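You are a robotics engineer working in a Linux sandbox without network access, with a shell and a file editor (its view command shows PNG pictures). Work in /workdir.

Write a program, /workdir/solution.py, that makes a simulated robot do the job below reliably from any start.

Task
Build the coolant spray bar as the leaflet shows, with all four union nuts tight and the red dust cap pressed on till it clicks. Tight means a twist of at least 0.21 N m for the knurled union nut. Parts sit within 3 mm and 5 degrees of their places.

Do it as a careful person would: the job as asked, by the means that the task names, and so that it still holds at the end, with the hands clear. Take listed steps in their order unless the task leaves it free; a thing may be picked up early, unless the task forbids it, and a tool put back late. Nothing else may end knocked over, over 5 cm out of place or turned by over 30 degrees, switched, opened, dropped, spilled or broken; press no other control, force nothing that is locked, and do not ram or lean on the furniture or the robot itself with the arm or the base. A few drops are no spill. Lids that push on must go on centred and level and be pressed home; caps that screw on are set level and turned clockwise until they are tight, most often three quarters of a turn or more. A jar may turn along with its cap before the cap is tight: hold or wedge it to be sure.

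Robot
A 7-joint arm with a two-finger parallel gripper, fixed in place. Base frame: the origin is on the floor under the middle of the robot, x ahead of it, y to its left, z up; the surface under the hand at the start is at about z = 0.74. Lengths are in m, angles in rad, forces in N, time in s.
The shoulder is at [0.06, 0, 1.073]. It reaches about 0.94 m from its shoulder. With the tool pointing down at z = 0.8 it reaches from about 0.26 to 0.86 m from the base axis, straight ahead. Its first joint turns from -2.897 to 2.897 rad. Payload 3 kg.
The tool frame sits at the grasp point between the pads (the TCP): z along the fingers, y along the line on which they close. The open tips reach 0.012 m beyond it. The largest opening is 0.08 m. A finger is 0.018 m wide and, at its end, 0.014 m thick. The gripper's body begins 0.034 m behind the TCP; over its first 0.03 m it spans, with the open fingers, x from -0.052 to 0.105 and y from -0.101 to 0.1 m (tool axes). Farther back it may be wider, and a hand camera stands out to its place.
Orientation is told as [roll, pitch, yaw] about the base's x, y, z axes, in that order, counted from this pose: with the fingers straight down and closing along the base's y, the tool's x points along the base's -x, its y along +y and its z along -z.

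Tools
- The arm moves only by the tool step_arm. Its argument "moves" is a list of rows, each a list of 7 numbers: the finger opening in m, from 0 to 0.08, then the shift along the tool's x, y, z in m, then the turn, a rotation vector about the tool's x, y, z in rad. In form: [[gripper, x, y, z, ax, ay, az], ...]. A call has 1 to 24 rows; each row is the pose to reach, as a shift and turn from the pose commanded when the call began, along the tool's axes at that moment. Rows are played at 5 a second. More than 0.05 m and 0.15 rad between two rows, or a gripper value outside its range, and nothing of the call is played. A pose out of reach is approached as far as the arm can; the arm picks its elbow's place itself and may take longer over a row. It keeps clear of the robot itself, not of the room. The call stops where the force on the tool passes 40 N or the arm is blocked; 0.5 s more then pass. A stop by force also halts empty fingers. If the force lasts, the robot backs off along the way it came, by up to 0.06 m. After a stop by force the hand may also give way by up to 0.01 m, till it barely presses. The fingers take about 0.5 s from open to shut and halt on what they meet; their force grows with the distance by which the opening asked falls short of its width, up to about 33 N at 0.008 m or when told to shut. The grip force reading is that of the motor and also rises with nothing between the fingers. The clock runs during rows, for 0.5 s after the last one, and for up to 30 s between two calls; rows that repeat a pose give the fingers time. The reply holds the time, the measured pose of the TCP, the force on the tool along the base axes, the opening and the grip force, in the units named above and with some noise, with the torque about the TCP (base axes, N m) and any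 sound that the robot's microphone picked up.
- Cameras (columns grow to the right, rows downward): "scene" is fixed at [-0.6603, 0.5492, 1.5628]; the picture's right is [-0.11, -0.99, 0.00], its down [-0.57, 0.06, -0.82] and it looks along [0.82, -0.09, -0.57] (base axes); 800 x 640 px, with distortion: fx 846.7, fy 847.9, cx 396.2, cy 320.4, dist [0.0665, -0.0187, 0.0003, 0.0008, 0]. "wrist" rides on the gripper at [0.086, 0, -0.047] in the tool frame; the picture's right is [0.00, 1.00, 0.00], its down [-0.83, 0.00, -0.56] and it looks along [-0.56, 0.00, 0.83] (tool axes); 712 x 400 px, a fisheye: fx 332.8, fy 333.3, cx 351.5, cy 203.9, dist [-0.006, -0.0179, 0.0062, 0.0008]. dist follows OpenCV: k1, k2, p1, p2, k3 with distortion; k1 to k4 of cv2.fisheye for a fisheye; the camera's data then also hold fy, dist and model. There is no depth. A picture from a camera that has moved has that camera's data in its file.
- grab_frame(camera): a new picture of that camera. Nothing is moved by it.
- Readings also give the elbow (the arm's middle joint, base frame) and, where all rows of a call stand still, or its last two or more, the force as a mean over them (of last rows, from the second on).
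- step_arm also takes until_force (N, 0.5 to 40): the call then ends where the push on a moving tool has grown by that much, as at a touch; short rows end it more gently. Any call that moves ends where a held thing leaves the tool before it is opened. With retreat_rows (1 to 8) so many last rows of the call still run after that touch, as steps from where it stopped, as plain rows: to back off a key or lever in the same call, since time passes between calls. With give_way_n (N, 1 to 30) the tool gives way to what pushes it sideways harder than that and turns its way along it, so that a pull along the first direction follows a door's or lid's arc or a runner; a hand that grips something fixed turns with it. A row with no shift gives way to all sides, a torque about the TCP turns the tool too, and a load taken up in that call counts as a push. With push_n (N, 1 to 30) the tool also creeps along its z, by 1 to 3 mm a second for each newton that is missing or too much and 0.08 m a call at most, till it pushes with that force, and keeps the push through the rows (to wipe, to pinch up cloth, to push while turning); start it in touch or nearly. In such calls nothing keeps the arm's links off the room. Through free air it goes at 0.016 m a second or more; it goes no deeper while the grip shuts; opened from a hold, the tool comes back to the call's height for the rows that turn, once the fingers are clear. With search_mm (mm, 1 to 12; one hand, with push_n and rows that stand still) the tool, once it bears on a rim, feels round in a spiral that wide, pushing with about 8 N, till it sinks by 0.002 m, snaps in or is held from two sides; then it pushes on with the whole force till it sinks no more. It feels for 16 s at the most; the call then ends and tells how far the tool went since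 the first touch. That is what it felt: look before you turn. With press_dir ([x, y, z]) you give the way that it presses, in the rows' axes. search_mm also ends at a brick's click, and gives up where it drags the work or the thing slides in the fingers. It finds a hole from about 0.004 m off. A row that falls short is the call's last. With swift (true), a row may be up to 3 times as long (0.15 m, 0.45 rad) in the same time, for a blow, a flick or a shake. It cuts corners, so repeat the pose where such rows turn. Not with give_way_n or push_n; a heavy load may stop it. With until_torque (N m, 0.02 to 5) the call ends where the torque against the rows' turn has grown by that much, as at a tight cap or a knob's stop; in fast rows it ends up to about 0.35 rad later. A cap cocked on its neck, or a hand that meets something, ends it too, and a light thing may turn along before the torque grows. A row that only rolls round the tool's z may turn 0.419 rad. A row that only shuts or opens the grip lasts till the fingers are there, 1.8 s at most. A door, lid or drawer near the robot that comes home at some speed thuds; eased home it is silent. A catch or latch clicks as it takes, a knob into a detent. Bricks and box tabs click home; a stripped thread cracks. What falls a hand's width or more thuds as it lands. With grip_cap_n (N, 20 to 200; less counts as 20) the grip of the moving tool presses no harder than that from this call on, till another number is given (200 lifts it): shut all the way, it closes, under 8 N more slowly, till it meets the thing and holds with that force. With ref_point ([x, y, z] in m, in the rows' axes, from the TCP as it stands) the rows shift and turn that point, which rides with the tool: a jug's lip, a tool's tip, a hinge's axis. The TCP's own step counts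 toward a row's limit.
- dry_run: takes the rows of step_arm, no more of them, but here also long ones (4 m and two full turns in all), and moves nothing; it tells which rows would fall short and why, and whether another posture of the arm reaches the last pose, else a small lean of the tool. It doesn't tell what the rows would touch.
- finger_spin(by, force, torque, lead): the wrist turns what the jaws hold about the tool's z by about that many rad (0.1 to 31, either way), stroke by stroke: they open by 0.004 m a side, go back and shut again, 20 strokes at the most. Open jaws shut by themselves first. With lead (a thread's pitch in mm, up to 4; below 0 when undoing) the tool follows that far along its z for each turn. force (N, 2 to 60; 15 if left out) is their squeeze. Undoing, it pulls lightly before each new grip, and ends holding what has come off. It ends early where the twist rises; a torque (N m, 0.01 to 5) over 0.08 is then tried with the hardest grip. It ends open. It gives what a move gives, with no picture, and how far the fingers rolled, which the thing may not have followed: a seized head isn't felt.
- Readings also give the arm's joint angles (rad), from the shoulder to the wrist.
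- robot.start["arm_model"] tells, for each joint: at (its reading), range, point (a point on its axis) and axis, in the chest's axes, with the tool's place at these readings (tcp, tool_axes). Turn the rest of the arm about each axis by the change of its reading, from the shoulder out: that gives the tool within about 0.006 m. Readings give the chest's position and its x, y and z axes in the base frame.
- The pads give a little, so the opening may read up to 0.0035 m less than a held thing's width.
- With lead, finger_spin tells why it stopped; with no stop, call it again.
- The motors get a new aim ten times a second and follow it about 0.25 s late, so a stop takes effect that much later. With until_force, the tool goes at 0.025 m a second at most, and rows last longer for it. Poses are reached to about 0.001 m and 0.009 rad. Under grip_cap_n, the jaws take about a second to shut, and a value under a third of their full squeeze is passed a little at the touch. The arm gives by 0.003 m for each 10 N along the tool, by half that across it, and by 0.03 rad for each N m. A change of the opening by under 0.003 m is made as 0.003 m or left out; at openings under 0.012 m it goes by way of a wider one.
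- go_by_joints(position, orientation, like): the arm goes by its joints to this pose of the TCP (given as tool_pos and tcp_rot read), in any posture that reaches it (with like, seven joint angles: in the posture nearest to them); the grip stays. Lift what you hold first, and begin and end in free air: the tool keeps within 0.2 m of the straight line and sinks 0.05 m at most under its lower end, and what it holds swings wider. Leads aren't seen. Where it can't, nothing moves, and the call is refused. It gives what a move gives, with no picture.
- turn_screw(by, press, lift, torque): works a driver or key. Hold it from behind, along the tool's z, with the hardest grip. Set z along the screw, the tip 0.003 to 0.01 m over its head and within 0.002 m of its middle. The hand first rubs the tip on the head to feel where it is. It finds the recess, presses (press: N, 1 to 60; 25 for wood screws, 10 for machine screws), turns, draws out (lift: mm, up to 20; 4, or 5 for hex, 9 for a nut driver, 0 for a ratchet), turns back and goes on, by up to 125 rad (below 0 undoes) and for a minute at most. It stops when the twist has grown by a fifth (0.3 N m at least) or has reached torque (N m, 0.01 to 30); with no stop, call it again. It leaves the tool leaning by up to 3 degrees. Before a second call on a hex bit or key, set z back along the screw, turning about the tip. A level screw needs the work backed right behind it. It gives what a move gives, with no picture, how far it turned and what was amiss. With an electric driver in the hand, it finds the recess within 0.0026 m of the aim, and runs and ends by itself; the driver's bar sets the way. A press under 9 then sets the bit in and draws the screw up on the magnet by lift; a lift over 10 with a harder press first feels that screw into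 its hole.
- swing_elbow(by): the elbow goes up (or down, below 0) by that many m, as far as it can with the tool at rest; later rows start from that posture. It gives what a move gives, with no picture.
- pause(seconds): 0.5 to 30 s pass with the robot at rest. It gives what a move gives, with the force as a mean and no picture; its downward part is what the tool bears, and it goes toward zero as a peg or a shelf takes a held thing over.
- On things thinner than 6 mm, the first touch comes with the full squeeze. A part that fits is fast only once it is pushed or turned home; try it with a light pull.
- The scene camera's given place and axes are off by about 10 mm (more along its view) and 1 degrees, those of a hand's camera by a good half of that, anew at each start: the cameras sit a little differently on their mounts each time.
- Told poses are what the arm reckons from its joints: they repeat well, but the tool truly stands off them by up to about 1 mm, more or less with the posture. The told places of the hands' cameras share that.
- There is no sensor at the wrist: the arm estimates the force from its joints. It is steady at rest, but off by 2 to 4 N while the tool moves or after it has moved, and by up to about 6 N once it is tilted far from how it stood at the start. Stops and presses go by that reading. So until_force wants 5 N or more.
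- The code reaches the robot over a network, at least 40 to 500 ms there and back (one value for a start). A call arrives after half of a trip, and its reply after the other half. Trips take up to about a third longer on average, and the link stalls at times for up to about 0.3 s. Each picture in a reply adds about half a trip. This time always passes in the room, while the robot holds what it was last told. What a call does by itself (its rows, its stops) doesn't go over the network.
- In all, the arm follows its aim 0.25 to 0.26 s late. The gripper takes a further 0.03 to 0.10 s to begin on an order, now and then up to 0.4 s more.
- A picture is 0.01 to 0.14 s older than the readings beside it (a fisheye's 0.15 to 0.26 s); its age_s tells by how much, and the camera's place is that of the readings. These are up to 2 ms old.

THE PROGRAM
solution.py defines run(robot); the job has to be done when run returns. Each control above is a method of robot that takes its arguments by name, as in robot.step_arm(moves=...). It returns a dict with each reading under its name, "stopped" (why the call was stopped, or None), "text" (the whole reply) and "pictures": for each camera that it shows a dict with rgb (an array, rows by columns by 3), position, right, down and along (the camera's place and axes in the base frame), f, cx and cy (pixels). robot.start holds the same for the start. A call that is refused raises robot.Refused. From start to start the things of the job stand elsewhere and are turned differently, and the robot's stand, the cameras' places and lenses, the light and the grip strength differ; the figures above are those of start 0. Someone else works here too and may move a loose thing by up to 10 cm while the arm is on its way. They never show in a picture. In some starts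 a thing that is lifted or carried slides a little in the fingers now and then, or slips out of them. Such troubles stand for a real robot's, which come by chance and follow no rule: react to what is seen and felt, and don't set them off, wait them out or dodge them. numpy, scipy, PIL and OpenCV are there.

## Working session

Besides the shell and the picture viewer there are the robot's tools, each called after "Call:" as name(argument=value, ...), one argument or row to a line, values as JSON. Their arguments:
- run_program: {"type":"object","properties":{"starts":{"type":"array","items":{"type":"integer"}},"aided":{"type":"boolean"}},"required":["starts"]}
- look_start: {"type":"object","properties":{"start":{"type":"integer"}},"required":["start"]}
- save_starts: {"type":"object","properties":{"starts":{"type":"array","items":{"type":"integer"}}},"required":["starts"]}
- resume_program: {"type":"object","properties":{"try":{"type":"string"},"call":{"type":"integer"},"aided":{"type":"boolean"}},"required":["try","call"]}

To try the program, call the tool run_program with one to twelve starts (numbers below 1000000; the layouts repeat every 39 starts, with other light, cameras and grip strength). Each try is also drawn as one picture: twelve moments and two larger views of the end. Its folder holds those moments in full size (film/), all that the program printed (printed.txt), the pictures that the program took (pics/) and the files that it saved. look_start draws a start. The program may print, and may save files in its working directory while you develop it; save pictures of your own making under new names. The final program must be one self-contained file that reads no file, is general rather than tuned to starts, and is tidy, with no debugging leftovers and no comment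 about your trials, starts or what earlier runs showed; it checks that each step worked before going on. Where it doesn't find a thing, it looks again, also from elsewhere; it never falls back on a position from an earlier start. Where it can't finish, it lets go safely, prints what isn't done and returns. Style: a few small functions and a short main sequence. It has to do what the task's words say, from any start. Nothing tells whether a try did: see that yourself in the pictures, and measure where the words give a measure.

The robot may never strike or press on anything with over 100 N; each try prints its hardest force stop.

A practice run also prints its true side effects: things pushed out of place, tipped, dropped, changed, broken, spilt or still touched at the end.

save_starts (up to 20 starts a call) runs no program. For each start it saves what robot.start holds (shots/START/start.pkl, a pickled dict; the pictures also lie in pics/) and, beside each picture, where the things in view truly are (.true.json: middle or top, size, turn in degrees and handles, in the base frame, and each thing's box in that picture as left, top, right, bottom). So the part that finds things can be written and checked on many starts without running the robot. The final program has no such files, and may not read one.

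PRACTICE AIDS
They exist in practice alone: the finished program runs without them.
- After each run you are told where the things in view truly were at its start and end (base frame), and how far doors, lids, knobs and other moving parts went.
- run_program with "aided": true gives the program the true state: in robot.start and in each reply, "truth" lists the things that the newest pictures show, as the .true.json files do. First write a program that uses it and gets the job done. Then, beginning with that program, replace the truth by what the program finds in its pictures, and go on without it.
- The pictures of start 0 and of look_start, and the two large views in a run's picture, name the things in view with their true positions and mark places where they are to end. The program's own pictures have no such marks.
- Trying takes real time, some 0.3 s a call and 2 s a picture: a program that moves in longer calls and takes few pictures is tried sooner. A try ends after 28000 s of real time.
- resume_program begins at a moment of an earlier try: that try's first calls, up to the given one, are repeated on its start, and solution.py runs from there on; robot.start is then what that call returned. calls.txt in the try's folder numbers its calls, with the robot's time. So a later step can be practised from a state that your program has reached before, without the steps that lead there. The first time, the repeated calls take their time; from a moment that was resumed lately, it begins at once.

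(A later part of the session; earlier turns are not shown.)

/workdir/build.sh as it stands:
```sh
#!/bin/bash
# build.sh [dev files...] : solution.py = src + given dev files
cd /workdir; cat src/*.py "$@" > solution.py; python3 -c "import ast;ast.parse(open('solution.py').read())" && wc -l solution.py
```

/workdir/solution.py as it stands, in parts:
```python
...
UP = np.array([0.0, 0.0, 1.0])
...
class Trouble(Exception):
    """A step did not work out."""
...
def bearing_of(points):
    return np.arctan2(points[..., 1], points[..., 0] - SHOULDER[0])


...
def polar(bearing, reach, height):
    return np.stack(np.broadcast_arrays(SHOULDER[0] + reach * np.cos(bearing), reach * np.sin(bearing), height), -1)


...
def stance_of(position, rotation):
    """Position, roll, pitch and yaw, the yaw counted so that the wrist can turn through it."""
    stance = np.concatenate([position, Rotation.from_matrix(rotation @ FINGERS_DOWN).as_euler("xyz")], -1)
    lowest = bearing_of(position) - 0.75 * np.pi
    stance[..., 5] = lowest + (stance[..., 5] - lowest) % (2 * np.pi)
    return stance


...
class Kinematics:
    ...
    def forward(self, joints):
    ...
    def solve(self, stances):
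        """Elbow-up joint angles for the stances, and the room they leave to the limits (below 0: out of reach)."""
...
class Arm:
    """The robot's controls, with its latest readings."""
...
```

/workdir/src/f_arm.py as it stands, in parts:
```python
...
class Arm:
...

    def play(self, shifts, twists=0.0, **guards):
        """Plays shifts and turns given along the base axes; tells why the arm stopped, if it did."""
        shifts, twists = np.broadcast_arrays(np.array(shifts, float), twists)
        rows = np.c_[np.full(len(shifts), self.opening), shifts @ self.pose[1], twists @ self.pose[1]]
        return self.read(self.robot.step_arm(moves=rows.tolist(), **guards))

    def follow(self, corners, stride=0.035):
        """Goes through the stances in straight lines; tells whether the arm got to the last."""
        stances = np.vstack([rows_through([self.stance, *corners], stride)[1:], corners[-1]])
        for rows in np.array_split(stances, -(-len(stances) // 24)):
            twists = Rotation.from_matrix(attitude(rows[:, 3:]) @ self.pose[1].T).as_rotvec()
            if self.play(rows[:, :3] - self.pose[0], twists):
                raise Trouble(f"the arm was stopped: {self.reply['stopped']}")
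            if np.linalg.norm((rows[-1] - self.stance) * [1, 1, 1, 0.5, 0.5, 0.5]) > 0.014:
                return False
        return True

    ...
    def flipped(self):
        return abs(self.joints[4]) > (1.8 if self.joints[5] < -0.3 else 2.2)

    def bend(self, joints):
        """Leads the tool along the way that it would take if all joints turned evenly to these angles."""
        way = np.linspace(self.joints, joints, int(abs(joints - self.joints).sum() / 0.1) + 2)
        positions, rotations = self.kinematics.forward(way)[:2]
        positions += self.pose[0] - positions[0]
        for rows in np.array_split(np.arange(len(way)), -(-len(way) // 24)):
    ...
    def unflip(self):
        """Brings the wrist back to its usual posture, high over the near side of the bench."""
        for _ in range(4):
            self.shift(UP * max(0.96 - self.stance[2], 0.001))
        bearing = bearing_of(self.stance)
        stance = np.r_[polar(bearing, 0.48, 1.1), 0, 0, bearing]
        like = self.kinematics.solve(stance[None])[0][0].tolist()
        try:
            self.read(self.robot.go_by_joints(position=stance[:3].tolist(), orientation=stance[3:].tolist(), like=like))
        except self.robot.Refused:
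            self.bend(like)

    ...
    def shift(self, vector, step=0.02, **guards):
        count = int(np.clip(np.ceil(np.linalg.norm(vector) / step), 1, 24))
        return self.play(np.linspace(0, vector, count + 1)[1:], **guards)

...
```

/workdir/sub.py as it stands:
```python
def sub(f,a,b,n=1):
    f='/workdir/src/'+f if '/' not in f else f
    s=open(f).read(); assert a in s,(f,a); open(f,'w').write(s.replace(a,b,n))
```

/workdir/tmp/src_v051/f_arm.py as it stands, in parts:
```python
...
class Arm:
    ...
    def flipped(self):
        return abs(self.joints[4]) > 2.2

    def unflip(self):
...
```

Call:
resume_program(
  try="055_start130",
  call=430,
)

```text
start 130: the program crashed; ended at 904 s after 9 calls; force stops 0; side effects: spraybar tip is still touched; picture: runs/064_start130/film.png
truly, at the start (base frame, m): spray bar body middle [0.561, 0.578, 0.766], turned 31.0 degrees; white check valve middle [0.208, 0.69, 0.748], turned -67.0 degrees; steel hose tail middle [0.236, 0.655, 0.761], turned 93.0 degrees; blue strainer middle [0.378, 0.537, 0.751], turned -103.0 degrees; brass spray jet middle [0.458, 0.587, 0.747], turned -116.0 degrees; blue strainer middle [0.265, 0.746, 0.756], turned 88.0 degrees; brass spray jet middle [0.449, 0.675, 0.767], turned -84.0 degrees; blue strainer middle [0.346, 0.564, 0.751], turned -84.0 degrees; brass spray jet middle [0.275, 0.622, 0.747], turned -176.0 degrees; knurled union nut middle [0.688, 0.399, 0.769], turned -22.0 degrees; knurled union nut middle [0.747, 0.342, 0.769], turned 122.0 degrees; knurled union nut middle [0.813, 0.462, 0.769], turned -31.0 degrees; knurled union nut middle [0.803, 0.295, 0.769], turned 23.0 degrees; red dust cap middle [0.853, 0.284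, 0.767], turned 152.0 degrees
truly, at the end (base frame, m): spray bar body middle [0.546, 0.535, 0.766], turned 7.0 degrees; white check valve middle [0.459, 0.524, 0.79], turned 155.0 degrees; steel hose tail middle [0.459, 0.525, 0.819], turned 93.0 degrees; blue strainer middle [0.578, 0.539, 0.79], turned -103.0 degrees; brass spray jet middle [0.458, 0.587, 0.747], turned -116.0 degrees; blue strainer middle [0.633, 0.546, 0.79], turned 88.0 degrees; brass spray jet middle [0.522, 0.532, 0.81], turned -84.0 degrees; blue strainer middle [0.523, 0.532, 0.79], turned -9.0 degrees; brass spray jet middle [0.273, 0.699, 1.154], turned -83.0 degrees; knurled union nut middle [0.688, 0.399, 0.769], turned -22.0 degrees; knurled union nut middle [0.747, 0.342, 0.769], turned 122.0 degrees; knurled union nut middle [0.813, 0.462, 0.769], turned -31.0 degrees; knurled union nut middle [0.803, 0.295, 0.769], turned 23.0 degrees; red dust cap middle [0.853, 0.284, 0.767], turned 152.0 degrees; black parts board middle [0.361, 0.714, 0.749], turned -45.0 degrees
   [ 0.274  0.631  0.867  0.005 -0.491  0.825] [ 1.43  0.84 -0.12  1.31  2.85 -0.58 -2.39] 0.0104 None True
   [ 0.274  0.629  0.884  0.012 -0.502  0.827] [ 1.42  0.8  -0.1   1.35  2.84 -0.58 -2.39] 0.0104 None True
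   [ 0.273  0.627  0.902  0.024 -0.514  0.823] [ 1.42  0.75 -0.1   1.38  2.83 -0.58 -2.38] 0.0104 None True
   [ 0.272  0.625  0.911  0.028 -0.527  0.82 ] [ 1.43  0.73 -0.1   1.4   2.82 -0.57 -2.37] 0.0104 None True
   [ 0.273  0.624  0.926  0.036 -0.531  0.825] [ 1.41  0.7  -0.08  1.41  2.81 -0.58 -2.38] 0.0104 None True
   [ 0.344  0.675  1.056  0.297 -0.961  0.773] [ 1.34  0.48 -0.07  1.55  2.44 -0.17 -2.14] 0.0104 None False
   [ 0.291  0.692  1.152  0.552 -0.944  0.951] [ 0.39  0.86  1.39  1.34  2.2  -0.55 -2.66] 0.0104 None False
   [ 0.273  0.684  1.159  0.541 -0.896  1.032] [ 0.5   0.73  1.08  1.21  2.85 -0.58 -3.16] 0.0104 None True
Traceback (most recent call last):
  File "solution.py", line 690, in unflip
    self.read(self.robot.go_by_joints(position=stance[:3].tolist(), orientation=stance[3:].tolist(), like=like))
              ~~~~~~~~~~~~~~~~~~~~~~~^^^^^^^^^^^^^^^^^^^^^^^^^^^^^^^^^^^^^^^^^^^^^^^^^^^^^^^^^^^^^^^^^^^^^^^^^^
Refused: it found no way there; nothing moved

During handling of the above exception, another exception occurred:

Traceback (most recent call last):
  File "solution.py", line 1618, in run
    arm.unflip()
    ~~~~~~~~~~^^
  File "solution.py", line 692, in unflip
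    self.bend(like)
    ~~~~~~~~~^^^^^^
  File "solution.py", line 679, in bend
    if self.play(positions[rows] - self.pose[0], twists):
       ~~~~~~~~~^^^^^^^^^^^^^^^^^^^^^^^^^^^^^^^^^^^^^^^^
  File "solution.py", line 645, in play
    return self.read(self.robot.step_arm(moves=rows.tolist(), **guards))
                     ~~~~~~~~~~~~~~~~~~~^^^^^^^^^^^^^^^^^^^^^^^^^^^^^^^
Refused: row 1 steps farther than a row can; nothing moved
```

```bash
cd /workdir && cat > tmp/probe_tail.py <<'EOF'

def show(tag, arm):
    print(tag, np.round(arm.stance,3), np.round(arm.joints,2), round(arm.width,4), arm.reply["stopped"], "short" in arm.reply["text"], arm.reply["time_s"])
_read = Arm.read
def read(self, reply):
    s = _read(self, reply); show("  ", self); return s
Arm.read = read
def run(robot):
    arm = Arm(robot); arm.opening = 0.0
    bearing = bearing_of(arm.stance)
    stance = np.r_[polar(bearing, 0.48, 1.1), 0, 0, bearing]
    way = np.linspace(arm.joints, arm.kinematics.solve(stance[None])[0][0], 9)[1:]
    for joints, stance in zip(way, stance_of(*arm.kinematics.forward(way)[:2])):
        print("want", np.round(stance,3), np.round(joints,2))
        try:
            arm.read(robot.go_by_joints(position=stance[:3].tolist(), orientation=stance[3:].tolist(), like=joints.tolist()))
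        except robot.Refused as e:
            print("refused", e)
    print(arm.flipped)
EOF
cat src/[a-j]*.py tmp/probe_tail.py > solution.py
```

```text
(no output)
```

Call:
resume_program(
  try="055_start130",
  call=434,
)

```text
start 130: the program ran to its end; ended at 903 s after 8 calls; force stops 0; side effects: spraybar tip is still touched; picture: runs/065_start130/film.png
truly, at the start (base frame, m): spray bar body middle [0.561, 0.578, 0.766], turned 31.0 degrees; white check valve middle [0.208, 0.69, 0.748], turned -67.0 degrees; steel hose tail middle [0.236, 0.655, 0.761], turned 93.0 degrees; blue strainer middle [0.378, 0.537, 0.751], turned -103.0 degrees; brass spray jet middle [0.458, 0.587, 0.747], turned -116.0 degrees; blue strainer middle [0.265, 0.746, 0.756], turned 88.0 degrees; brass spray jet middle [0.449, 0.675, 0.767], turned -84.0 degrees; blue strainer middle [0.346, 0.564, 0.751], turned -84.0 degrees; brass spray jet middle [0.275, 0.622, 0.747], turned -176.0 degrees; knurled union nut middle [0.688, 0.399, 0.769], turned -22.0 degrees; knurled union nut middle [0.747, 0.342, 0.769], turned 122.0 degrees; knurled union nut middle [0.813, 0.462, 0.769], turned -31.0 degrees; knurled union nut middle [0.803, 0.295, 0.769], turned 23.0 degrees; red dust cap middle [0.853, 0.284, 0.767], turned 152.0 degrees
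truly, at the end (base frame, m): spray bar body middle [0.546, 0.535, 0.766], turned 7.0 degrees; white check valve middle [0.459, 0.524, 0.79], turned 155.0 degrees; steel hose tail middle [0.459, 0.525, 0.819], turned 93.0 degrees; blue strainer middle [0.578, 0.539, 0.79], turned -103.0 degrees; brass spray jet middle [0.458, 0.587, 0.747], turned -116.0 degrees; blue strainer middle [0.633, 0.546, 0.79], turned 88.0 degrees; brass spray jet middle [0.522, 0.532, 0.81], turned -84.0 degrees; blue strainer middle [0.523, 0.532, 0.79], turned -9.0 degrees; brass spray jet middle [0.217, 0.458, 1.085], turned 93.0 degrees; knurled union nut middle [0.688, 0.399, 0.769], turned -22.0 degrees; knurled union nut middle [0.747, 0.342, 0.769], turned 122.0 degrees; knurled union nut middle [0.813, 0.462, 0.769], turned -31.0 degrees; knurled union nut middle [0.803, 0.295, 0.769], turned 23.0 degrees; red dust cap middle [0.853, 0.284, 0.767], turned 152.0 degrees
   [ 0.273  0.624  0.925  0.035 -0.534  0.824] [ 1.41  0.7  -0.08  1.42  2.81 -0.57 -2.38] 0.0104 None True 891.6
want [ 0.326  0.65   0.988  0.127 -0.79   0.791] [ 1.39  0.58 -0.07  1.52  2.46 -0.36 -2.08]
   [ 0.326  0.65   0.988  0.129 -0.79   0.792] [ 1.4   0.58 -0.1   1.52  2.5  -0.35 -2.12] 0.0104 None False 893.0
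want [ 0.345  0.676  1.057  0.304 -0.956  0.771] [ 1.37  0.47 -0.06  1.62  2.11 -0.15 -1.79]
   [ 0.345  0.677  1.057  0.302 -0.956  0.768] [ 1.42  0.47 -0.11  1.64  2.06 -0.14 -1.72] 0.0104 None False 894.5
want [ 0.33   0.694  1.115  0.478 -1.008  0.808] [ 1.35  0.35 -0.05  1.73  1.76  0.06 -1.49]
   [ 0.33   0.694  1.114  0.475 -1.005  0.81 ] [ 1.33  0.35 -0.04  1.73  1.74  0.06 -1.47] 0.0104 None False 895.7
want [ 0.292  0.692  1.15   0.547 -0.948  0.949] [ 1.33  0.24 -0.04  1.83  1.41  0.27 -1.19]
   [ 0.292  0.692  1.15   0.544 -0.95   0.953] [ 1.32  0.24 -0.03  1.83  1.4   0.27 -1.19] 0.0104 None False 897.1
want [ 0.247  0.667  1.159  0.513 -0.785  1.139] [ 1.31  0.12 -0.03  1.93  1.05  0.49 -0.89]
   [ 0.246  0.667  1.159  0.513 -0.78   1.136] [ 1.34  0.12 -0.06  1.93  1.05  0.49 -0.88] 0.0104 None False 898.4
want [ 0.211  0.616  1.145  0.418 -0.538  1.284] [ 1.28  0.01 -0.02  2.04  0.7   0.7  -0.6 ]
   [ 0.211  0.616  1.145  0.421 -0.538  1.279] [ 1.34  0.   -0.08  2.04  0.7   0.7  -0.59] 0.0104 None False 899.7
want [ 0.199  0.542  1.12   0.258 -0.252  1.328] [ 1.26 -0.11 -0.01  2.14  0.35  0.91 -0.3 ]
   [ 0.199  0.542  1.12   0.257 -0.255  1.33 ] [ 1.3  -0.11 -0.05  2.14  0.35  0.9  -0.3 ] 0.0104 None False 901.2
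want [0.215 0.454 1.1   0.    0.    1.242] [ 1.24 -0.22 -0.    2.24 -0.    1.12 -0.  ]
   [ 0.215  0.454  1.1   -0.004  0.     1.238] [ 1.23 -0.22  0.01  2.24 -0.    1.12  0.  ] 0.0104 None False 902.6
False
```

```bash
cd /workdir && cp tmp/src_v051/f_arm.py src/f_arm.py && python3 - <<'EOF'
from sub import sub
sub('f_arm.py','''    def play(self, shifts''','''    def check(self):
        if self.reply["stopped"]:
            raise Trouble(f"the arm was stopped: {self.reply['stopped']}")

    def play(self, shifts''')
sub('f_arm.py','''            if self.play(rows[:, :3] - self.pose[0], twists):
                raise Trouble(f"the arm was stopped: {self.reply['stopped']}")
''','''            self.play(rows[:, :3] - self.pose[0], twists)
            self.check()
''')
sub('f_arm.py','''        return abs(self.joints[4]) > 2.2
''','''        return abs(self.joints[4]) > (1.8 if self.joints[5] < -0.3 else 2.2)

    def take_posture(self, joints):
        stance = stance_of(*self.kinematics.forward(joints[None])[:2])[0].tolist()
        self.read(self.robot.go_by_joints(position=stance[:3], orientation=stance[3:], like=joints.tolist()))
        self.check()
''')
sub('f_arm.py','''        """Brings the wrist back to its usual posture, high over the near side of the bench."""
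        for _ in range(4):
            self.shift(UP * max(0.96 - self.stance[2], 0.001))
        bearing = bearing_of(self.stance)
        stance = np.r_[polar(bearing, 0.48, 1.1), 0, 0, bearing]
        like = self.kinematics.solve(stance[None])[0][0].tolist()
        self.read(self.robot.go_by_joints(position=stance[:3].tolist(), orientation=stance[3:].tolist(), like=like))
''','''        """Brings the wrist back to its usual posture high over the near side of the bench, in stages if need be."""
        for _ in range(4):
            self.shift(UP * max(0.96 - self.stance[2], 0.001))
            self.check()
        bearing = bearing_of(self.stance)
        usual = self.kinematics.solve(np.r_[polar(bearing, 0.48, 1.1), 0, 0, bearing][None])[0][0]
        try:
            self.take_posture(usual)
        except self.robot.Refused:
            for joints in np.linspace(self.joints, usual, 9)[1:]:
                with suppress(self.robot.Refused):
                    self.take_posture(joints)
''')
EOF
cat > tmp/probe_tail.py <<'EOF'

def show(tag, arm):
    print(tag, np.round(arm.stance,3), np.round(arm.joints,2), round(arm.width,4), arm.reply["stopped"], "short" in arm.reply["text"])
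_read = Arm.read
def read(self, reply):
    s = _read(self, reply); show("  ", self); return s
Arm.read = read
def run(robot):
    arm = Arm(robot); arm.opening = 0.0
    arm.unflip()
    print(arm.flipped)
EOF
cat src/[a-j]*.py tmp/probe_tail.py > solution.py
```

```text
(no output)
```

Call:
resume_program(
  try="055_start130",
  call=430,
)

```text
start 130: the program ran to its end; ended at 903 s after 13 calls; force stops 0; side effects: spraybar tip is still touched; picture: runs/066_start130/film.png
truly, at the start (base frame, m): spray bar body middle [0.561, 0.578, 0.766], turned 31.0 degrees; white check valve middle [0.208, 0.69, 0.748], turned -67.0 degrees; steel hose tail middle [0.236, 0.655, 0.761], turned 93.0 degrees; blue strainer middle [0.378, 0.537, 0.751], turned -103.0 degrees; brass spray jet middle [0.458, 0.587, 0.747], turned -116.0 degrees; blue strainer middle [0.265, 0.746, 0.756], turned 88.0 degrees; brass spray jet middle [0.449, 0.675, 0.767], turned -84.0 degrees; blue strainer middle [0.346, 0.564, 0.751], turned -84.0 degrees; brass spray jet middle [0.275, 0.622, 0.747], turned -176.0 degrees; knurled union nut middle [0.688, 0.399, 0.769], turned -22.0 degrees; knurled union nut middle [0.747, 0.342, 0.769], turned 122.0 degrees; knurled union nut middle [0.813, 0.462, 0.769], turned -31.0 degrees; knurled union nut middle [0.803, 0.295, 0.769], turned 23.0 degrees; red dust cap middle [0.853, 0.284, 0.767], turned 152.0 degrees
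truly, at the end (base frame, m): spray bar body middle [0.546, 0.535, 0.766], turned 7.0 degrees; white check valve middle [0.459, 0.524, 0.79], turned 155.0 degrees; steel hose tail middle [0.459, 0.525, 0.819], turned 93.0 degrees; blue strainer middle [0.578, 0.539, 0.79], turned -103.0 degrees; brass spray jet middle [0.458, 0.587, 0.747], turned -116.0 degrees; blue strainer middle [0.633, 0.546, 0.79], turned 88.0 degrees; brass spray jet middle [0.522, 0.532, 0.81], turned -84.0 degrees; blue strainer middle [0.523, 0.532, 0.79], turned -9.0 degrees; brass spray jet middle [0.216, 0.458, 1.085], turned 93.0 degrees; knurled union nut middle [0.688, 0.399, 0.769], turned -22.0 degrees; knurled union nut middle [0.747, 0.342, 0.769], turned 122.0 degrees; knurled union nut middle [0.813, 0.462, 0.769], turned -31.0 degrees; knurled union nut middle [0.803, 0.295, 0.769], turned 23.0 degrees; red dust cap middle [0.853, 0.284, 0.767], turned 152.0 degrees
   [ 0.274  0.631  0.867  0.005 -0.491  0.825] [ 1.43  0.84 -0.12  1.31  2.85 -0.58 -2.39] 0.0104 None True
   [ 0.274  0.629  0.884  0.012 -0.502  0.827] [ 1.42  0.8  -0.1   1.35  2.84 -0.58 -2.39] 0.0104 None True
   [ 0.273  0.627  0.902  0.024 -0.514  0.823] [ 1.42  0.75 -0.1   1.38  2.83 -0.58 -2.38] 0.0104 None True
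   [ 0.272  0.625  0.911  0.028 -0.527  0.82 ] [ 1.43  0.73 -0.1   1.4   2.82 -0.57 -2.37] 0.0104 None True
   [ 0.273  0.624  0.926  0.036 -0.531  0.825] [ 1.41  0.7  -0.08  1.41  2.81 -0.58 -2.38] 0.0104 None True
   [ 0.325  0.651  0.989  0.131 -0.789  0.791] [ 1.36  0.58 -0.03  1.52  2.4  -0.37 -2.04] 0.0104 None False
   [ 0.343  0.678  1.058  0.304 -0.955  0.775] [ 1.4   0.46 -0.09  1.65  2.   -0.14 -1.67] 0.0104 None False
   [ 0.33   0.694  1.116  0.478 -1.013  0.81 ] [ 1.29  0.35  0.02  1.72  1.76  0.04 -1.51] 0.0104 None False
   [ 0.292  0.693  1.151  0.546 -0.955  0.948] [ 1.27  0.24  0.02  1.83  1.4   0.26 -1.2 ] 0.0104 None False
   [ 0.246  0.667  1.16   0.51  -0.785  1.143] [ 1.29  0.12 -0.01  1.93  1.05  0.48 -0.89] 0.0104 None False
   [ 0.211  0.616  1.146  0.419 -0.537  1.288] [ 1.29  0.01 -0.03  2.03  0.7   0.7  -0.6 ] 0.0104 None False
   [ 0.199  0.543  1.12   0.256 -0.251  1.333] [ 1.25 -0.11 -0.    2.14  0.35  0.91 -0.3 ] 0.0104 None False
   [ 0.215  0.454  1.1    0.002 -0.002  1.246] [ 1.18 -0.23  0.05  2.25  0.02  1.12 -0.02] 0.0104 None False
False
```

```bash
cd /workdir && ./build.sh && awk 'length>120' solution.py | wc -l && cp solution.py tmp/solution_v067.py && rm -rf tmp/src_v067 && cp -r src tmp/src_v067 && diff tmp/solution_v051.py solution.py
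```

```text
1717 solution.py
0
640a641,644
>     def check(self):
>         if self.reply["stopped"]:
>             raise Trouble(f"the arm was stopped: {self.reply['stopped']}")
> 
652,653c656,657
<             if self.play(rows[:, :3] - self.pose[0], twists):
<                 raise Trouble(f"the arm was stopped: {self.reply['stopped']}")
---
>             self.play(rows[:, :3] - self.pose[0], twists)
>             self.check()
670c674,679
<         return abs(self.joints[4]) > 2.2
---
>         return abs(self.joints[4]) > (1.8 if self.joints[5] < -0.3 else 2.2)
> 
>     def take_posture(self, joints):
>         stance = stance_of(*self.kinematics.forward(joints[None])[:2])[0].tolist()
>         self.read(self.robot.go_by_joints(position=stance[:3], orientation=stance[3:], like=joints.tolist()))
>         self.check()
673c682
<         """Brings the wrist back to its usual posture, high over the near side of the bench."""
---
>         """Brings the wrist back to its usual posture high over the near side of the bench, in stages if need be."""
675a685
>             self.check()
677,679c687,693
<         stance = np.r_[polar(bearing, 0.48, 1.1), 0, 0, bearing]
<         like = self.kinematics.solve(stance[None])[0][0].tolist()
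<         self.read(self.robot.go_by_joints(position=stance[:3].tolist(), orientation=stance[3:].tolist(), like=like))
---
>         usual = self.kinematics.solve(np.r_[polar(bearing, 0.48, 1.1), 0, 0, bearing][None])[0][0]
>         try:
>             self.take_posture(usual)
>         except self.robot.Refused:
>             for joints in np.linspace(self.joints, usual, 9)[1:]:
>                 with suppress(self.robot.Refused):
>                     self.take_posture(joints)
```

Call:
run_program(
  starts=[130,132,133,134,135,136,137,138,151,152,153,154],
  aided=false,
)

```text
start 130: the program ran to its end; ended at 2929 s after 1364 calls; force stops 0; side effects: none; picture: runs/067_start130/film.png
truly, at the start (base frame, m): spray bar body middle [0.561, 0.578, 0.766], turned 31.0 degrees; white check valve middle [0.208, 0.69, 0.748], turned -67.0 degrees; steel hose tail middle [0.236, 0.655, 0.761], turned 93.0 degrees; blue strainer middle [0.378, 0.537, 0.751], turned -103.0 degrees; brass spray jet middle [0.458, 0.587, 0.747], turned -116.0 degrees; blue strainer middle [0.265, 0.746, 0.756], turned 88.0 degrees; brass spray jet middle [0.449, 0.675, 0.767], turned -84.0 degrees; blue strainer middle [0.346, 0.564, 0.751], turned -84.0 degrees; brass spray jet middle [0.275, 0.622, 0.747], turned -176.0 degrees; knurled union nut middle [0.688, 0.399, 0.769], turned -22.0 degrees; knurled union nut middle [0.747, 0.342, 0.769], turned 122.0 degrees; knurled union nut middle [0.813, 0.462, 0.769], turned -31.0 degrees; knurled union nut middle [0.803, 0.295, 0.769], turned 23.0 degrees; red dust cap middle [0.853, 0.284, 0.767], turned 152.0 degrees
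truly, at the end (base frame, m): spray bar body middle [0.545, 0.536, 0.766], turned 7.0 degrees; steel hose tail middle [0.458, 0.526, 0.819], turned 58.0 degrees; brass spray jet middle [0.633, 0.547, 0.81], turned -33.0 degrees; brass spray jet middle [0.522, 0.534, 0.81], turned -108.0 degrees; brass spray jet middle [0.577, 0.541, 0.81], turned -73.0 degrees; knurled union nut middle [0.458, 0.526, 0.795], turned -50.0 degrees; knurled union nut middle [0.522, 0.534, 0.795], turned 110.0 degrees; knurled union nut middle [0.633, 0.547, 0.795], turned -85.0 degrees; knurled union nut middle [0.577, 0.54, 0.795], turned 3.0 degrees; red dust cap middle [0.458, 0.526, 0.834], turned -88.0 degrees; black parts board middle [0.361, 0.714, 0.749], turned -45.0 degrees; spray bar leaflet middle [0.781, 0.707, 0.873], turned -45.0 degrees
port 1: the arm was stopped: stopped in row 10: the held thing left the tool; the commanded pose is now the measured one
port 1: the arm was stopped: stopped in row 6: the held thing left the tool; the commanded pose is now the measured one

start 132: the program ran to its end; ended at 2258 s after 1177 calls; force stops 0; side effects: none; picture: runs/067_start132/film.png
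truly, at the start (base frame, m): spray bar body middle [0.47, 0.378, 0.766], turned -80.0 degrees; white check valve middle [0.279, 0.52, 0.756], turned -107.0 degrees; steel hose tail middle [0.293, 0.619, 0.776], turned 130.0 degrees; blue strainer middle [0.117, 0.555, 0.751], turned -68.0 degrees; brass spray jet middle [0.246, 0.448, 0.752], turned 74.0 degrees; blue strainer middle [0.187, 0.486, 0.751], turned -81.0 degrees; brass spray jet middle [0.378, 0.534, 0.767], turned -84.0 degrees; blue strainer middle [0.155, 0.519, 0.751], turned -146.0 degrees; brass spray jet middle [0.251, 0.661, 0.767], turned -91.0 degrees; knurled union nut middle [0.608, 0.193, 0.769], turned 45.0 degrees; knurled union nut middle [0.571, 0.109, 0.751], turned -136.0 degrees; knurled union nut middle [0.618, 0.267, 0.769], turned -127.0 degrees; knurled union nut middle [0.732, 0.092, 0.769], turned -77.0 degrees; red dust cap middle [0.647, 0.046, 0.749], turned 91.0 degrees; black parts board middle [0.29, 0.573, 0.749], turned -45.0 degrees
truly, at the end (base frame, m): spray bar body middle [0.469, 0.377, 0.766], turned -81.0 degrees; steel hose tail middle [0.454, 0.464, 0.819], turned -167.0 degrees; brass spray jet middle [0.474, 0.345, 0.81], turned 142.0 degrees; brass spray jet middle [0.465, 0.401, 0.81], turned -69.0 degrees; brass spray jet middle [0.483, 0.29, 0.81], turned -117.0 degrees; knurled union nut middle [0.465, 0.401, 0.795], turned 15.0 degrees; knurled union nut middle [0.455, 0.464, 0.795], turned -164.0 degrees; knurled union nut middle [0.474, 0.346, 0.795], turned -154.0 degrees; knurled union nut middle [0.483, 0.29, 0.795], turned -104.0 degrees; red dust cap middle [0.455, 0.464, 0.835], turned 127.0 degrees; spray bar leaflet middle [0.675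, 0.583, 0.873], turned -45.0 degrees; black parts board middle [0.29, 0.573, 0.749], turned -45.0 degrees
port 3: the arm was stopped: stopped in row 6: the held thing left the tool; the commanded pose is now the measured one
port 1: the arm was stopped: stopped in row 12: the held thing left the tool; the commanded pose is now the measured one
port 2: the nut did not come up

start 133: the program ran to its end; ended at 2025 s after 995 calls; force stops 0; side effects: none; picture: runs/067_start133/film.png
truly, at the start (base frame, m): spray bar body middle [0.584, 0.448, 0.766], turned -122.0 degrees; white check valve middle [0.507, 0.582, 0.751], turned 97.0 degrees; steel hose tail middle [0.4, 0.725, 0.776], turned 130.0 degrees; blue strainer middle [0.356, 0.559, 0.751], turned 34.0 degrees; brass spray jet middle [0.219, 0.684, 0.752], turned 122.0 degrees; blue strainer middle [0.235, 0.642, 0.751], turned 6.0 degrees; brass spray jet middle [0.424, 0.501, 0.752], turned 8.0 degrees; blue strainer middle [0.298, 0.559, 0.751], turned -16.0 degrees; brass spray jet middle [0.357, 0.767, 0.767], turned -91.0 degrees; knurled union nut middle [0.659, 0.312, 0.769], turned 34.0 degrees; knurled union nut middle [0.827, 0.08, 0.751], turned 44.0 degrees; knurled union nut middle [0.762, 0.429, 0.751], turned 51.0 degrees; knurled union nut middle [0.716, 0.181, 0.769], turned -144.0 degrees; red dust cap middle [0.789, 0.318, 0.767], turned -171.0 degrees; black parts board middle [0.396, 0.679, 0.749], turned -45.0 degrees
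truly, at the end (base frame, m): spray bar body middle [0.583, 0.449, 0.766], turned -121.0 degrees; steel hose tail middle [0.629, 0.524, 0.819], turned 170.0 degrees; brass spray jet middle [0.537, 0.374, 0.81], turned 85.0 degrees; brass spray jet middle [0.596, 0.469, 0.81], turned 6.0 degrees; brass spray jet middle [0.567, 0.421, 0.81], turned -66.0 degrees; knurled union nut middle [0.629, 0.524, 0.795], turned 5.0 degrees; knurled union nut middle [0.537, 0.374, 0.795], turned 76.0 degrees; knurled union nut middle [0.596, 0.469, 0.795], turned -50.0 degrees; knurled union nut middle [0.567, 0.421, 0.795], turned 172.0 degrees; red dust cap middle [0.629, 0.524, 0.834], turned -171.0 degrees; spray bar leaflet middle [0.839, 0.64, 0.873], turned -32.0 degrees; black parts board middle [0.396, 0.679, 0.749], turned -45.0 degrees; black parts board middle [0.76, 0.251, 0.749], turned -51.0 degrees

start 134: the program ran to its end; ended at 2228 s after 1047 calls; force stops 0; side effects: none; picture: runs/067_start134/film.png
truly, at the start (base frame, m): spray bar body middle [0.463, 0.363, 0.766], turned -76.0 degrees; white check valve middle [0.241, 0.445, 0.748], turned 156.0 degrees; steel hose tail middle [0.154, 0.671, 0.747], turned -137.0 degrees; blue strainer middle [0.322, 0.477, 0.756], turned -110.0 degrees; brass spray jet middle [0.269, 0.421, 0.752], turned -119.0 degrees; blue strainer middle [0.199, 0.472, 0.751], turned -143.0 degrees; brass spray jet middle [0.121, 0.561, 0.752], turned -176.0 degrees; blue strainer middle [0.237, 0.562, 0.756], turned -67.0 degrees; brass spray jet middle [0.251, 0.661, 0.767], turned -91.0 degrees; knurled union nut middle [0.588, 0.098, 0.769], turned -14.0 degrees; knurled union nut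 middle [0.703, 0.183, 0.769], turned -43.0 degrees; knurled union nut middle [0.661, 0.289, 0.751], turned 101.0 degrees; knurled union nut middle [0.597, 0.002, 0.751], turned -25.0 degrees; red dust cap middle [0.669, 0.067, 0.767], turned 119.0 degrees; black parts board middle [0.29, 0.573, 0.749], turned -45.0 degrees
truly, at the end (base frame, m): spray bar body middle [0.46, 0.363, 0.766], turned -76.0 degrees; steel hose tail middle [0.439, 0.448, 0.819], turned -114.0 degrees; brass spray jet middle [0.469, 0.332, 0.81], turned -49.0 degrees; brass spray jet middle [0.454, 0.386, 0.81], turned 124.0 degrees; brass spray jet middle [0.482, 0.277, 0.81], turned -112.0 degrees; knurled union nut middle [0.439, 0.448, 0.795], turned -34.0 degrees; knurled union nut middle [0.455, 0.386, 0.795], turned -63.0 degrees; knurled union nut middle [0.468, 0.332, 0.795], turned 95.0 degrees; knurled union nut middle [0.482, 0.277, 0.795], turned -171.0 degrees; red dust cap middle [0.439, 0.448, 0.834], turned 119.0 degrees; black parts board middle [0.29, 0.573, 0.749], turned -45.0 degrees; spray bar leaflet middle [0.755, 0.492, 0.873], turned -52.0 degrees

start 135: the program ran to its end; ended at 2370 s after 1064 calls; force stops 0; side effects: none; picture: runs/067_start135/film.png
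truly, at the start (base frame, m): spray bar body middle [0.511, 0.443, 0.766], turned 50.0 degrees; white check valve middle [0.271, 0.471, 0.751], turned 145.0 degrees; steel hose tail middle [0.337, 0.482, 0.761], turned -15.0 degrees; blue strainer middle [0.215, 0.564, 0.751], turned -33.0 degrees; brass spray jet middle [0.314, 0.454, 0.752], turned -51.0 degrees; blue strainer middle [0.14, 0.709, 0.748], turned 173.0 degrees; brass spray jet middle [0.223, 0.527, 0.747], turned 128.0 degrees; blue strainer middle [0.166, 0.596, 0.748], turned 124.0 degrees; brass spray jet middle [0.251, 0.732, 0.767], turned -91.0 degrees; knurled union nut middle [0.526, 0.217, 0.769], turned -22.0 degrees; knurled union nut middle [0.582, 0.105, 0.751], turned 170.0 degrees; knurled union nut middle [0.508, 0.331, 0.751], turned 45.0 degrees; knurled union nut middle [0.758, 0.2, 0.769], turned 0.0 degrees; red dust cap middle [0.733, 0.261, 0.767], turned -117.0 degrees; black parts board middle [0.655, 0.236, 0.749], turned -20.0 degrees
truly, at the end (base frame, m): spray bar body middle [0.51, 0.444, 0.766], turned 50.0 degrees; steel hose tail middle [0.454, 0.376, 0.819], turned -20.0 degrees; brass spray jet middle [0.495, 0.425, 0.81], turned -57.0 degrees; brass spray jet middle [0.566, 0.511, 0.81], turned 94.0 degrees; brass spray jet middle [0.53, 0.468, 0.81], turned -86.0 degrees; knurled union nut middle [0.495, 0.425, 0.795], turned -46.0 degrees; knurled union nut middle [0.567, 0.511, 0.795], turned -118.0 degrees; knurled union nut middle [0.531, 0.468, 0.795], turned 69.0 degrees; knurled union nut middle [0.453, 0.376, 0.795], turned -23.0 degrees; red dust cap middle [0.454, 0.376, 0.835], turned -117.0 degrees; black parts board middle [0.655, 0.236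, 0.749], turned -20.0 degrees; black parts board middle [0.29, 0.643, 0.749], turned -45.0 degrees; spray bar leaflet middle [0.784, 0.588, 0.873], turned -30.0 degrees
port 4: the arm was stopped: stopped in row 4: the held thing left the tool; the commanded pose is now the measured one

start 136: the program ran to its end; ended at 3094 s after 1427 calls; force stops 0; side effects: none; picture: runs/067_start136/film.png
truly, at the start (base frame, m): spray bar body middle [0.539, 0.251, 0.766], turned -24.0 degrees; white check valve middle [0.432, 0.561, 0.751], turned -71.0 degrees; steel hose tail middle [0.595, 0.58, 0.776], turned 85.0 degrees; blue strainer middle [0.42, 0.67, 0.751], turned -26.0 degrees; brass spray jet middle [0.595, 0.52, 0.767], turned 14.0 degrees; blue strainer middle [0.535, 0.395, 0.748], turned 15.0 degrees; brass spray jet middle [0.433, 0.615, 0.752], turned -162.0 degrees; blue strainer middle [0.424, 0.51, 0.751], turned 9.0 degrees; brass spray jet middle [0.595, 0.64, 0.767], turned -136.0 degrees; knurled union nut middle [0.563, 0.047, 0.769], turned -95.0 degrees; knurled union nut middle [0.57, -0.096, 0.769], turned 99.0 degrees; knurled union nut middle [0.717, 0.11, 0.755], turned 156.0 degrees; knurled union nut middle [0.609, -0.156, 0.769], turned -180.0 degrees; red dust cap middle [0.422, -0.043, 0.749], turned -57.0 degrees
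truly, at the end (base frame, m): spray bar body middle [0.539, 0.251, 0.766], turned -24.0 degrees; steel hose tail middle [0.459, 0.287, 0.819], turned -78.0 degrees; brass spray jet middle [0.619, 0.215, 0.81], turned -109.0 degrees; brass spray jet middle [0.518, 0.261, 0.81], turned 148.0 degrees; brass spray jet middle [0.568, 0.238, 0.81], turned 128.0 degrees; knurled union nut middle [0.517, 0.261, 0.795], turned -100.0 degrees; knurled union nut middle [0.568, 0.237, 0.795], turned 77.0 degrees; knurled union nut middle [0.619, 0.214, 0.795], turned 95.0 degrees; knurled union nut middle [0.459, 0.287, 0.795], turned 158.0 degrees; red dust cap middle [0.459, 0.287, 0.834], turned -26.0 degrees; black parts board middle [0.56, 0.55, 0.749], turned -90.0 degrees; spray bar leaflet middle [0.841, 0.368, 0.873], turned -104.0 degrees; black parts board middle [0.601, -0.037, 0.749], turned -95.0 degrees
port 1: the tail is not seated
port 1: the arm was stopped: stopped in row 11: the held thing left the tool; the commanded pose is now the measured one
port 2: the arm was stopped: stopped in row 11: the held thing left the tool; the commanded pose is now the measured one
port 2: the jet is not seated

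start 137: the program ran to its end; ended at 1872 s after 934 calls; force stops 0; side effects: none; picture: runs/067_start137/film.png
truly, at the start (base frame, m): spray bar body middle [0.593, 0.349, 0.766], turned -128.0 degrees; white check valve middle [0.492, 0.502, 0.751], turned 135.0 degrees; steel hose tail middle [0.4, 0.654, 0.776], turned 130.0 degrees; blue strainer middle [0.295, 0.535, 0.748], turned -39.0 degrees; brass spray jet middle [0.385, 0.441, 0.747], turned 142.0 degrees; blue strainer middle [0.506, 0.445, 0.751], turned 107.0 degrees; brass spray jet middle [0.484, 0.569, 0.767], turned -84.0 degrees; blue strainer middle [0.325, 0.503, 0.748], turned -1.0 degrees; brass spray jet middle [0.357, 0.697, 0.767], turned -91.0 degrees; knurled union nut middle [0.738, 0.223, 0.769], turned 67.0 degrees; knurled union nut middle [0.826, 0.112, 0.769], turned -19.0 degrees; knurled union nut middle [0.803, 0.35, 0.751], turned -16.0 degrees; knurled union nut middle [0.865, 0.163, 0.769], turned -125.0 degrees; red dust cap middle [0.695, 0.09, 0.748], turned 122.0 degrees; black parts board middle [0.396, 0.608, 0.749], turned -45.0 degrees
truly, at the end (base frame, m): spray bar body middle [0.592, 0.349, 0.766], turned -129.0 degrees; steel hose tail middle [0.647, 0.417, 0.819], turned 78.0 degrees; brass spray jet middle [0.537, 0.28, 0.81], turned -10.0 degrees; brass spray jet middle [0.607, 0.367, 0.81], turned -104.0 degrees; brass spray jet middle [0.572, 0.324, 0.81], turned -127.0 degrees; knurled union nut middle [0.607, 0.368, 0.795], turned 24.0 degrees; knurled union nut middle [0.572, 0.324, 0.795], turned 13.0 degrees; knurled union nut middle [0.537, 0.28, 0.795], turned -88.0 degrees; knurled union nut middle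 [0.647, 0.418, 0.795], turned -166.0 degrees; red dust cap middle [0.647, 0.417, 0.835], turned -93.0 degrees; spray bar leaflet middle [0.767, 0.661, 0.873], turned -29.0 degrees; black parts board middle [0.786, 0.169, 0.749], turned -60.0 degrees; black parts board middle [0.396, 0.608, 0.749], turned -45.0 degrees

start 138: the program ran to its end; ended at 404 s after 222 calls; force stops 0; side effects: none; picture: runs/067_start138/film.png
truly, at the start (base frame, m): spray bar body middle [0.66, 0.378, 0.766], turned 30.0 degrees; white check valve middle [0.249, 0.568, 0.751], turned -12.0 degrees; steel hose tail middle [0.33, 0.52, 0.761], turned -84.0 degrees; blue strainer middle [0.411, 0.435, 0.751], turned 80.0 degrees; brass spray jet middle [0.477, 0.576, 0.767], turned 59.0 degrees; blue strainer middle [0.362, 0.448, 0.751], turned 60.0 degrees; brass spray jet middle [0.533, 0.474, 0.752], turned 22.0 degrees; blue strainer middle [0.29, 0.542, 0.751], turned 133.0 degrees; brass spray jet middle [0.392, 0.661, 0.767], turned -91.0 degrees; knurled union nut middle [0.629, 0.156, 0.755], turned 123.0 degrees; knurled union nut middle [0.751, 0.056, 0.769], turned 40.0 degrees; knurled union nut middle [0.837, 0.344, 0.751], turned 121.0 degrees; knurled union nut middle [0.814, 0.222, 0.769], turned 25.0 degrees; red dust cap middle [0.714, 0.093, 0.767], turned 60.0 degrees
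truly, at the end (base frame, m): spray bar body middle [0.66, 0.378, 0.766], turned 30.0 degrees; white check valve middle [0.249, 0.568, 0.751], turned -12.0 degrees; steel hose tail middle [0.33, 0.52, 0.761], turned -84.0 degrees; blue strainer middle [0.411, 0.435, 0.751], turned 80.0 degrees; brass spray jet middle [0.477, 0.576, 0.767], turned 59.0 degrees; blue strainer middle [0.362, 0.448, 0.751], turned 60.0 degrees; brass spray jet middle [0.533, 0.474, 0.752], turned 22.0 degrees; blue strainer middle [0.29, 0.542, 0.751], turned 133.0 degrees; brass spray jet middle [0.392, 0.661, 0.767], turned -91.0 degrees; knurled union nut middle [0.629, 0.156, 0.755], turned 123.0 degrees; knurled union nut middle [0.751, 0.056, 0.769], turned 40.0 degrees; knurled union nut middle [0.837, 0.344, 0.751], turned 121.0 degrees; knurled union nut middle [0.814, 0.222, 0.769], turned 25.0 degrees; red dust cap middle [0.714, 0.093, 0.767], turned 60.0 degrees
port 1: the bar is not in sight
port 1: the bar is not in sight
port 1: the bar is not in sight
port 1: the bar is not in sight
port 1: the bar is not in sight
port 1: the bar is not in sight
port 1: the bar is not in sight
port 1: the bar is not in sight
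not done: prepare the body (port 1)
not done: place the valve (port 1)
not done: place the strainer (port 2)
not done: place the strainer (port 3)
not done: place the strainer (port 4)
not done: place the tail (port 1)
not done: place the jet (port 2)
not done: place the jet (port 3)
not done: place the jet (port 4)
not done: place the nut (port 1)
not done: place the nut (port 2)
not done: place the nut (port 3)
not done: place the nut (port 4)
not done: tighten the nut (port 1)
not done: tighten the nut (port 2)
not done: tighten the nut (port 3)
not done: tighten the nut (port 4)
not done: place the cap (port 1)
not done: press the cap (port 1)

start 151: the program ran to its end; ended at 2333 s after 1145 calls; force stops 0; side effects: none; picture: runs/067_start151/film.png
truly, at the start (base frame, m): spray bar body middle [0.56, 0.406, 0.766], turned 56.0 degrees; white check valve middle [0.333, 0.418, 0.751], turned 174.0 degrees; steel hose tail middle [0.364, 0.619, 0.776], turned 130.0 degrees; blue strainer middle [0.392, 0.477, 0.756], turned -110.0 degrees; brass spray jet middle [0.407, 0.576, 0.767], turned 59.0 degrees; blue strainer middle [0.257, 0.506, 0.751], turned -20.0 degrees; brass spray jet middle [0.291, 0.452, 0.752], turned 9.0 degrees; blue strainer middle [0.19, 0.557, 0.751], turned -89.0 degrees; brass spray jet middle [0.191, 0.63, 0.748], turned -179.0 degrees; knurled union nut middle [0.702, 0.256, 0.769], turned -40.0 degrees; knurled union nut middle [0.682, 0.049, 0.755], turned -49.0 degrees; knurled union nut middle [0.783, 0.327, 0.751], turned 166.0 degrees; knurled union nut middle [0.709, 0.149, 0.769], turned 97.0 degrees; red dust cap middle [0.864, 0.059, 0.749], turned -167.0 degrees; black parts board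 middle [0.361, 0.573, 0.749], turned -45.0 degrees
truly, at the end (base frame, m): spray bar body middle [0.559, 0.407, 0.766], turned 56.0 degrees; steel hose tail middle [0.51, 0.334, 0.819], turned -167.0 degrees; brass spray jet middle [0.608, 0.48, 0.81], turned 49.0 degrees; brass spray jet middle [0.546, 0.387, 0.81], turned 61.0 degrees; brass spray jet middle [0.577, 0.433, 0.81], turned -91.0 degrees; knurled union nut middle [0.546, 0.387, 0.795], turned -78.0 degrees; knurled union nut middle [0.609, 0.48, 0.795], turned 7.0 degrees; knurled union nut middle [0.577, 0.433, 0.795], turned -172.0 degrees; knurled union nut middle [0.51, 0.334, 0.795], turned 65.0 degrees; red dust cap middle [0.51, 0.334, 0.834], turned 163.0 degrees; black parts board middle [0.723, 0.19, 0.749], turned -49.0 degrees; black parts board middle [0.361, 0.573, 0.749], turned -45.0 degrees; spray bar leaflet middle [0.822, 0.544, 0.873], turned -42.0 degrees
port 2: the jet is not seated
port 4: the arm was stopped: stopped in row 14: the held thing left the tool; the commanded pose is now the measured one

start 152: the program ran to its end; ended at 2080 s after 965 calls; force stops 0; side effects: none; picture: runs/067_start152/film.png
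truly, at the start (base frame, m): spray bar body middle [0.584, 0.344, 0.766], turned -144.0 degrees; white check valve middle [0.385, 0.484, 0.756], turned -107.0 degrees; steel hose tail middle [0.341, 0.429, 0.761], turned 99.0 degrees; blue strainer middle [0.293, 0.454, 0.751], turned 19.0 degrees; brass spray jet middle [0.357, 0.626, 0.767], turned -117.0 degrees; blue strainer middle [0.365, 0.379, 0.751], turned 58.0 degrees; brass spray jet middle [0.484, 0.499, 0.767], turned -84.0 degrees; blue strainer middle [0.232, 0.525, 0.751], turned -129.0 degrees; brass spray jet middle [0.457, 0.374, 0.747], turned -151.0 degrees; knurled union nut middle [0.716, 0.141, 0.769], turned 126.0 degrees; knurled union nut middle [0.87, 0.041, 0.769], turned -169.0 degrees; knurled union nut middle [0.78, 0.356, 0.755], turned -1.0 degrees; knurled union nut middle [0.807, 0.071, 0.769], turned 83.0 degrees; red dust cap middle [0.728, 0.035, 0.749], turned -26.0 degrees
truly, at the end (base frame, m): spray bar body middle [0.584, 0.344, 0.766], turned -144.0 degrees; steel hose tail middle [0.655, 0.397, 0.819], turned 169.0 degrees; brass spray jet middle [0.603, 0.358, 0.81], turned -120.0 degrees; brass spray jet middle [0.558, 0.326, 0.81], turned -91.0 degrees; brass spray jet middle [0.513, 0.293, 0.81], turned 82.0 degrees; knurled union nut middle [0.603, 0.359, 0.795], turned 75.0 degrees; knurled union nut middle [0.655, 0.396, 0.795], turned 156.0 degrees; knurled union nut middle [0.513, 0.293, 0.795], turned -27.0 degrees; knurled union nut middle [0.558, 0.326, 0.795], turned 62.0 degrees; red dust cap middle [0.655, 0.397, 0.834], turned -26.0 degrees; spray bar leaflet middle [0.814, 0.559, 0.873], turned -51.0 degrees; black parts board middle [0.81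, 0.165, 0.749], turned -41.0 degrees; black parts board middle [0.396, 0.537, 0.749], turned -45.0 degrees

start 153: the program ran to its end; ended at 2237 s after 1086 calls; force stops 0; side effects: none; picture: runs/067_start153/film.png
truly, at the start (base frame, m): spray bar body middle [0.542, 0.414, 0.766], turned -56.0 degrees; white check valve middle [0.297, 0.453, 0.751], turned 52.0 degrees; steel hose tail middle [0.182, 0.585, 0.761], turned -116.0 degrees; blue strainer middle [0.426, 0.495, 0.748], turned -78.0 degrees; brass spray jet middle [0.271, 0.597, 0.767], turned -101.0 degrees; blue strainer middle [0.276, 0.502, 0.751], turned -120.0 degrees; brass spray jet middle [0.414, 0.569, 0.767], turned -84.0 degrees; blue strainer middle [0.359, 0.435, 0.751], turned -159.0 degrees; brass spray jet middle [0.155, 0.617, 0.752], turned 105.0 degrees; knurled union nut middle [0.594, 0.143, 0.769], turned 53.0 degrees; knurled union nut middle [0.638, 0.002, 0.751], turned 114.0 degrees; knurled union nut middle [0.694, 0.401, 0.751], turned -156.0 degrees; knurled union nut middle [0.76, 0.095, 0.769], turned -66.0 degrees; red dust cap middle [0.811, 0.112, 0.767], turned -18.0 degrees; black parts board middle [0.325, 0.608, 0.749], turned -45.0 degrees
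truly, at the end (base frame, m): spray bar body middle [0.542, 0.414, 0.766], turned -56.0 degrees; steel hose tail middle [0.493, 0.487, 0.819], turned -32.0 degrees; brass spray jet middle [0.591, 0.341, 0.81], turned -131.0 degrees; brass spray jet middle [0.528, 0.434, 0.81], turned -165.0 degrees; brass spray jet middle [0.56, 0.387, 0.81], turned -169.0 degrees; knurled union nut middle [0.56, 0.387, 0.795], turned 35.0 degrees; knurled union nut middle [0.591, 0.341, 0.795], turned 46.0 degrees; knurled union nut middle [0.493, 0.487, 0.795], turned -176.0 degrees; knurled union nut middle [0.528, 0.434, 0.795], turned -84.0 degrees; red dust cap middle [0.493, 0.487, 0.835], turned -18.0 degrees; black parts board middle [0.325, 0.608, 0.749], turned -45.0 degrees; spray bar leaflet middle [0.825, 0.522, 0.873], turned -47.0 degrees

start 154: the program ran to its end; ended at 2133 s after 1048 calls; force stops 0; side effects: none; picture: runs/067_start154/film.png
truly, at the start (base frame, m): spray bar body middle [0.559, 0.356, 0.766], turned 78.0 degrees; white check valve middle [0.238, 0.498, 0.751], turned -65.0 degrees; steel hose tail middle [0.334, 0.442, 0.761], turned -147.0 degrees; blue strainer middle [0.35, 0.52, 0.756], turned 111.0 degrees; brass spray jet middle [0.349, 0.389, 0.752], turned 75.0 degrees; blue strainer middle [0.17, 0.57, 0.751], turned -113.0 degrees; brass spray jet middle [0.449, 0.534, 0.767], turned -84.0 degrees; blue strainer middle [0.406, 0.415, 0.751], turned 39.0 degrees; brass spray jet middle [0.25, 0.685, 0.747], turned 91.0 degrees; knurled union nut middle [0.659, 0.169, 0.769], turned 117.0 degrees; knurled union nut middle [0.712, 0.06, 0.769], turned 152.0 degrees; knurled union nut middle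 [0.719, 0.239, 0.769], turned -15.0 degrees; knurled union nut middle [0.816, 0.037, 0.769], turned 96.0 degrees; red dust cap middle [0.886, 0.121, 0.767], turned 32.0 degrees; black parts board middle [0.361, 0.573, 0.749], turned -45.0 degrees
truly, at the end (base frame, m): spray bar body middle [0.558, 0.357, 0.766], turned 78.0 degrees; steel hose tail middle [0.54, 0.271, 0.819], turned 103.0 degrees; brass spray jet middle [0.565, 0.388, 0.81], turned 78.0 degrees; brass spray jet middle [0.553, 0.333, 0.81], turned 15.0 degrees; brass spray jet middle [0.577, 0.443, 0.81], turned -54.0 degrees; knurled union nut middle [0.553, 0.333, 0.795], turned 109.0 degrees; knurled union nut middle [0.565, 0.388, 0.795], turned 142.0 degrees; knurled union nut middle [0.54, 0.271, 0.795], turned -40.0 degrees; knurled union nut middle [0.577, 0.443, 0.795], turned 86.0 degrees; red dust cap middle [0.54, 0.27, 0.835], turned 48.0 degrees; black parts board middle [0.776, 0.134, 0.749], turned -44.0 degrees; spray bar leaflet middle [0.811, 0.537, 0.873], turned -60.0 degrees; black parts board middle [0.361, 0.573, 0.749], turned -45.0 degrees
port 1: the tail is not seated
```

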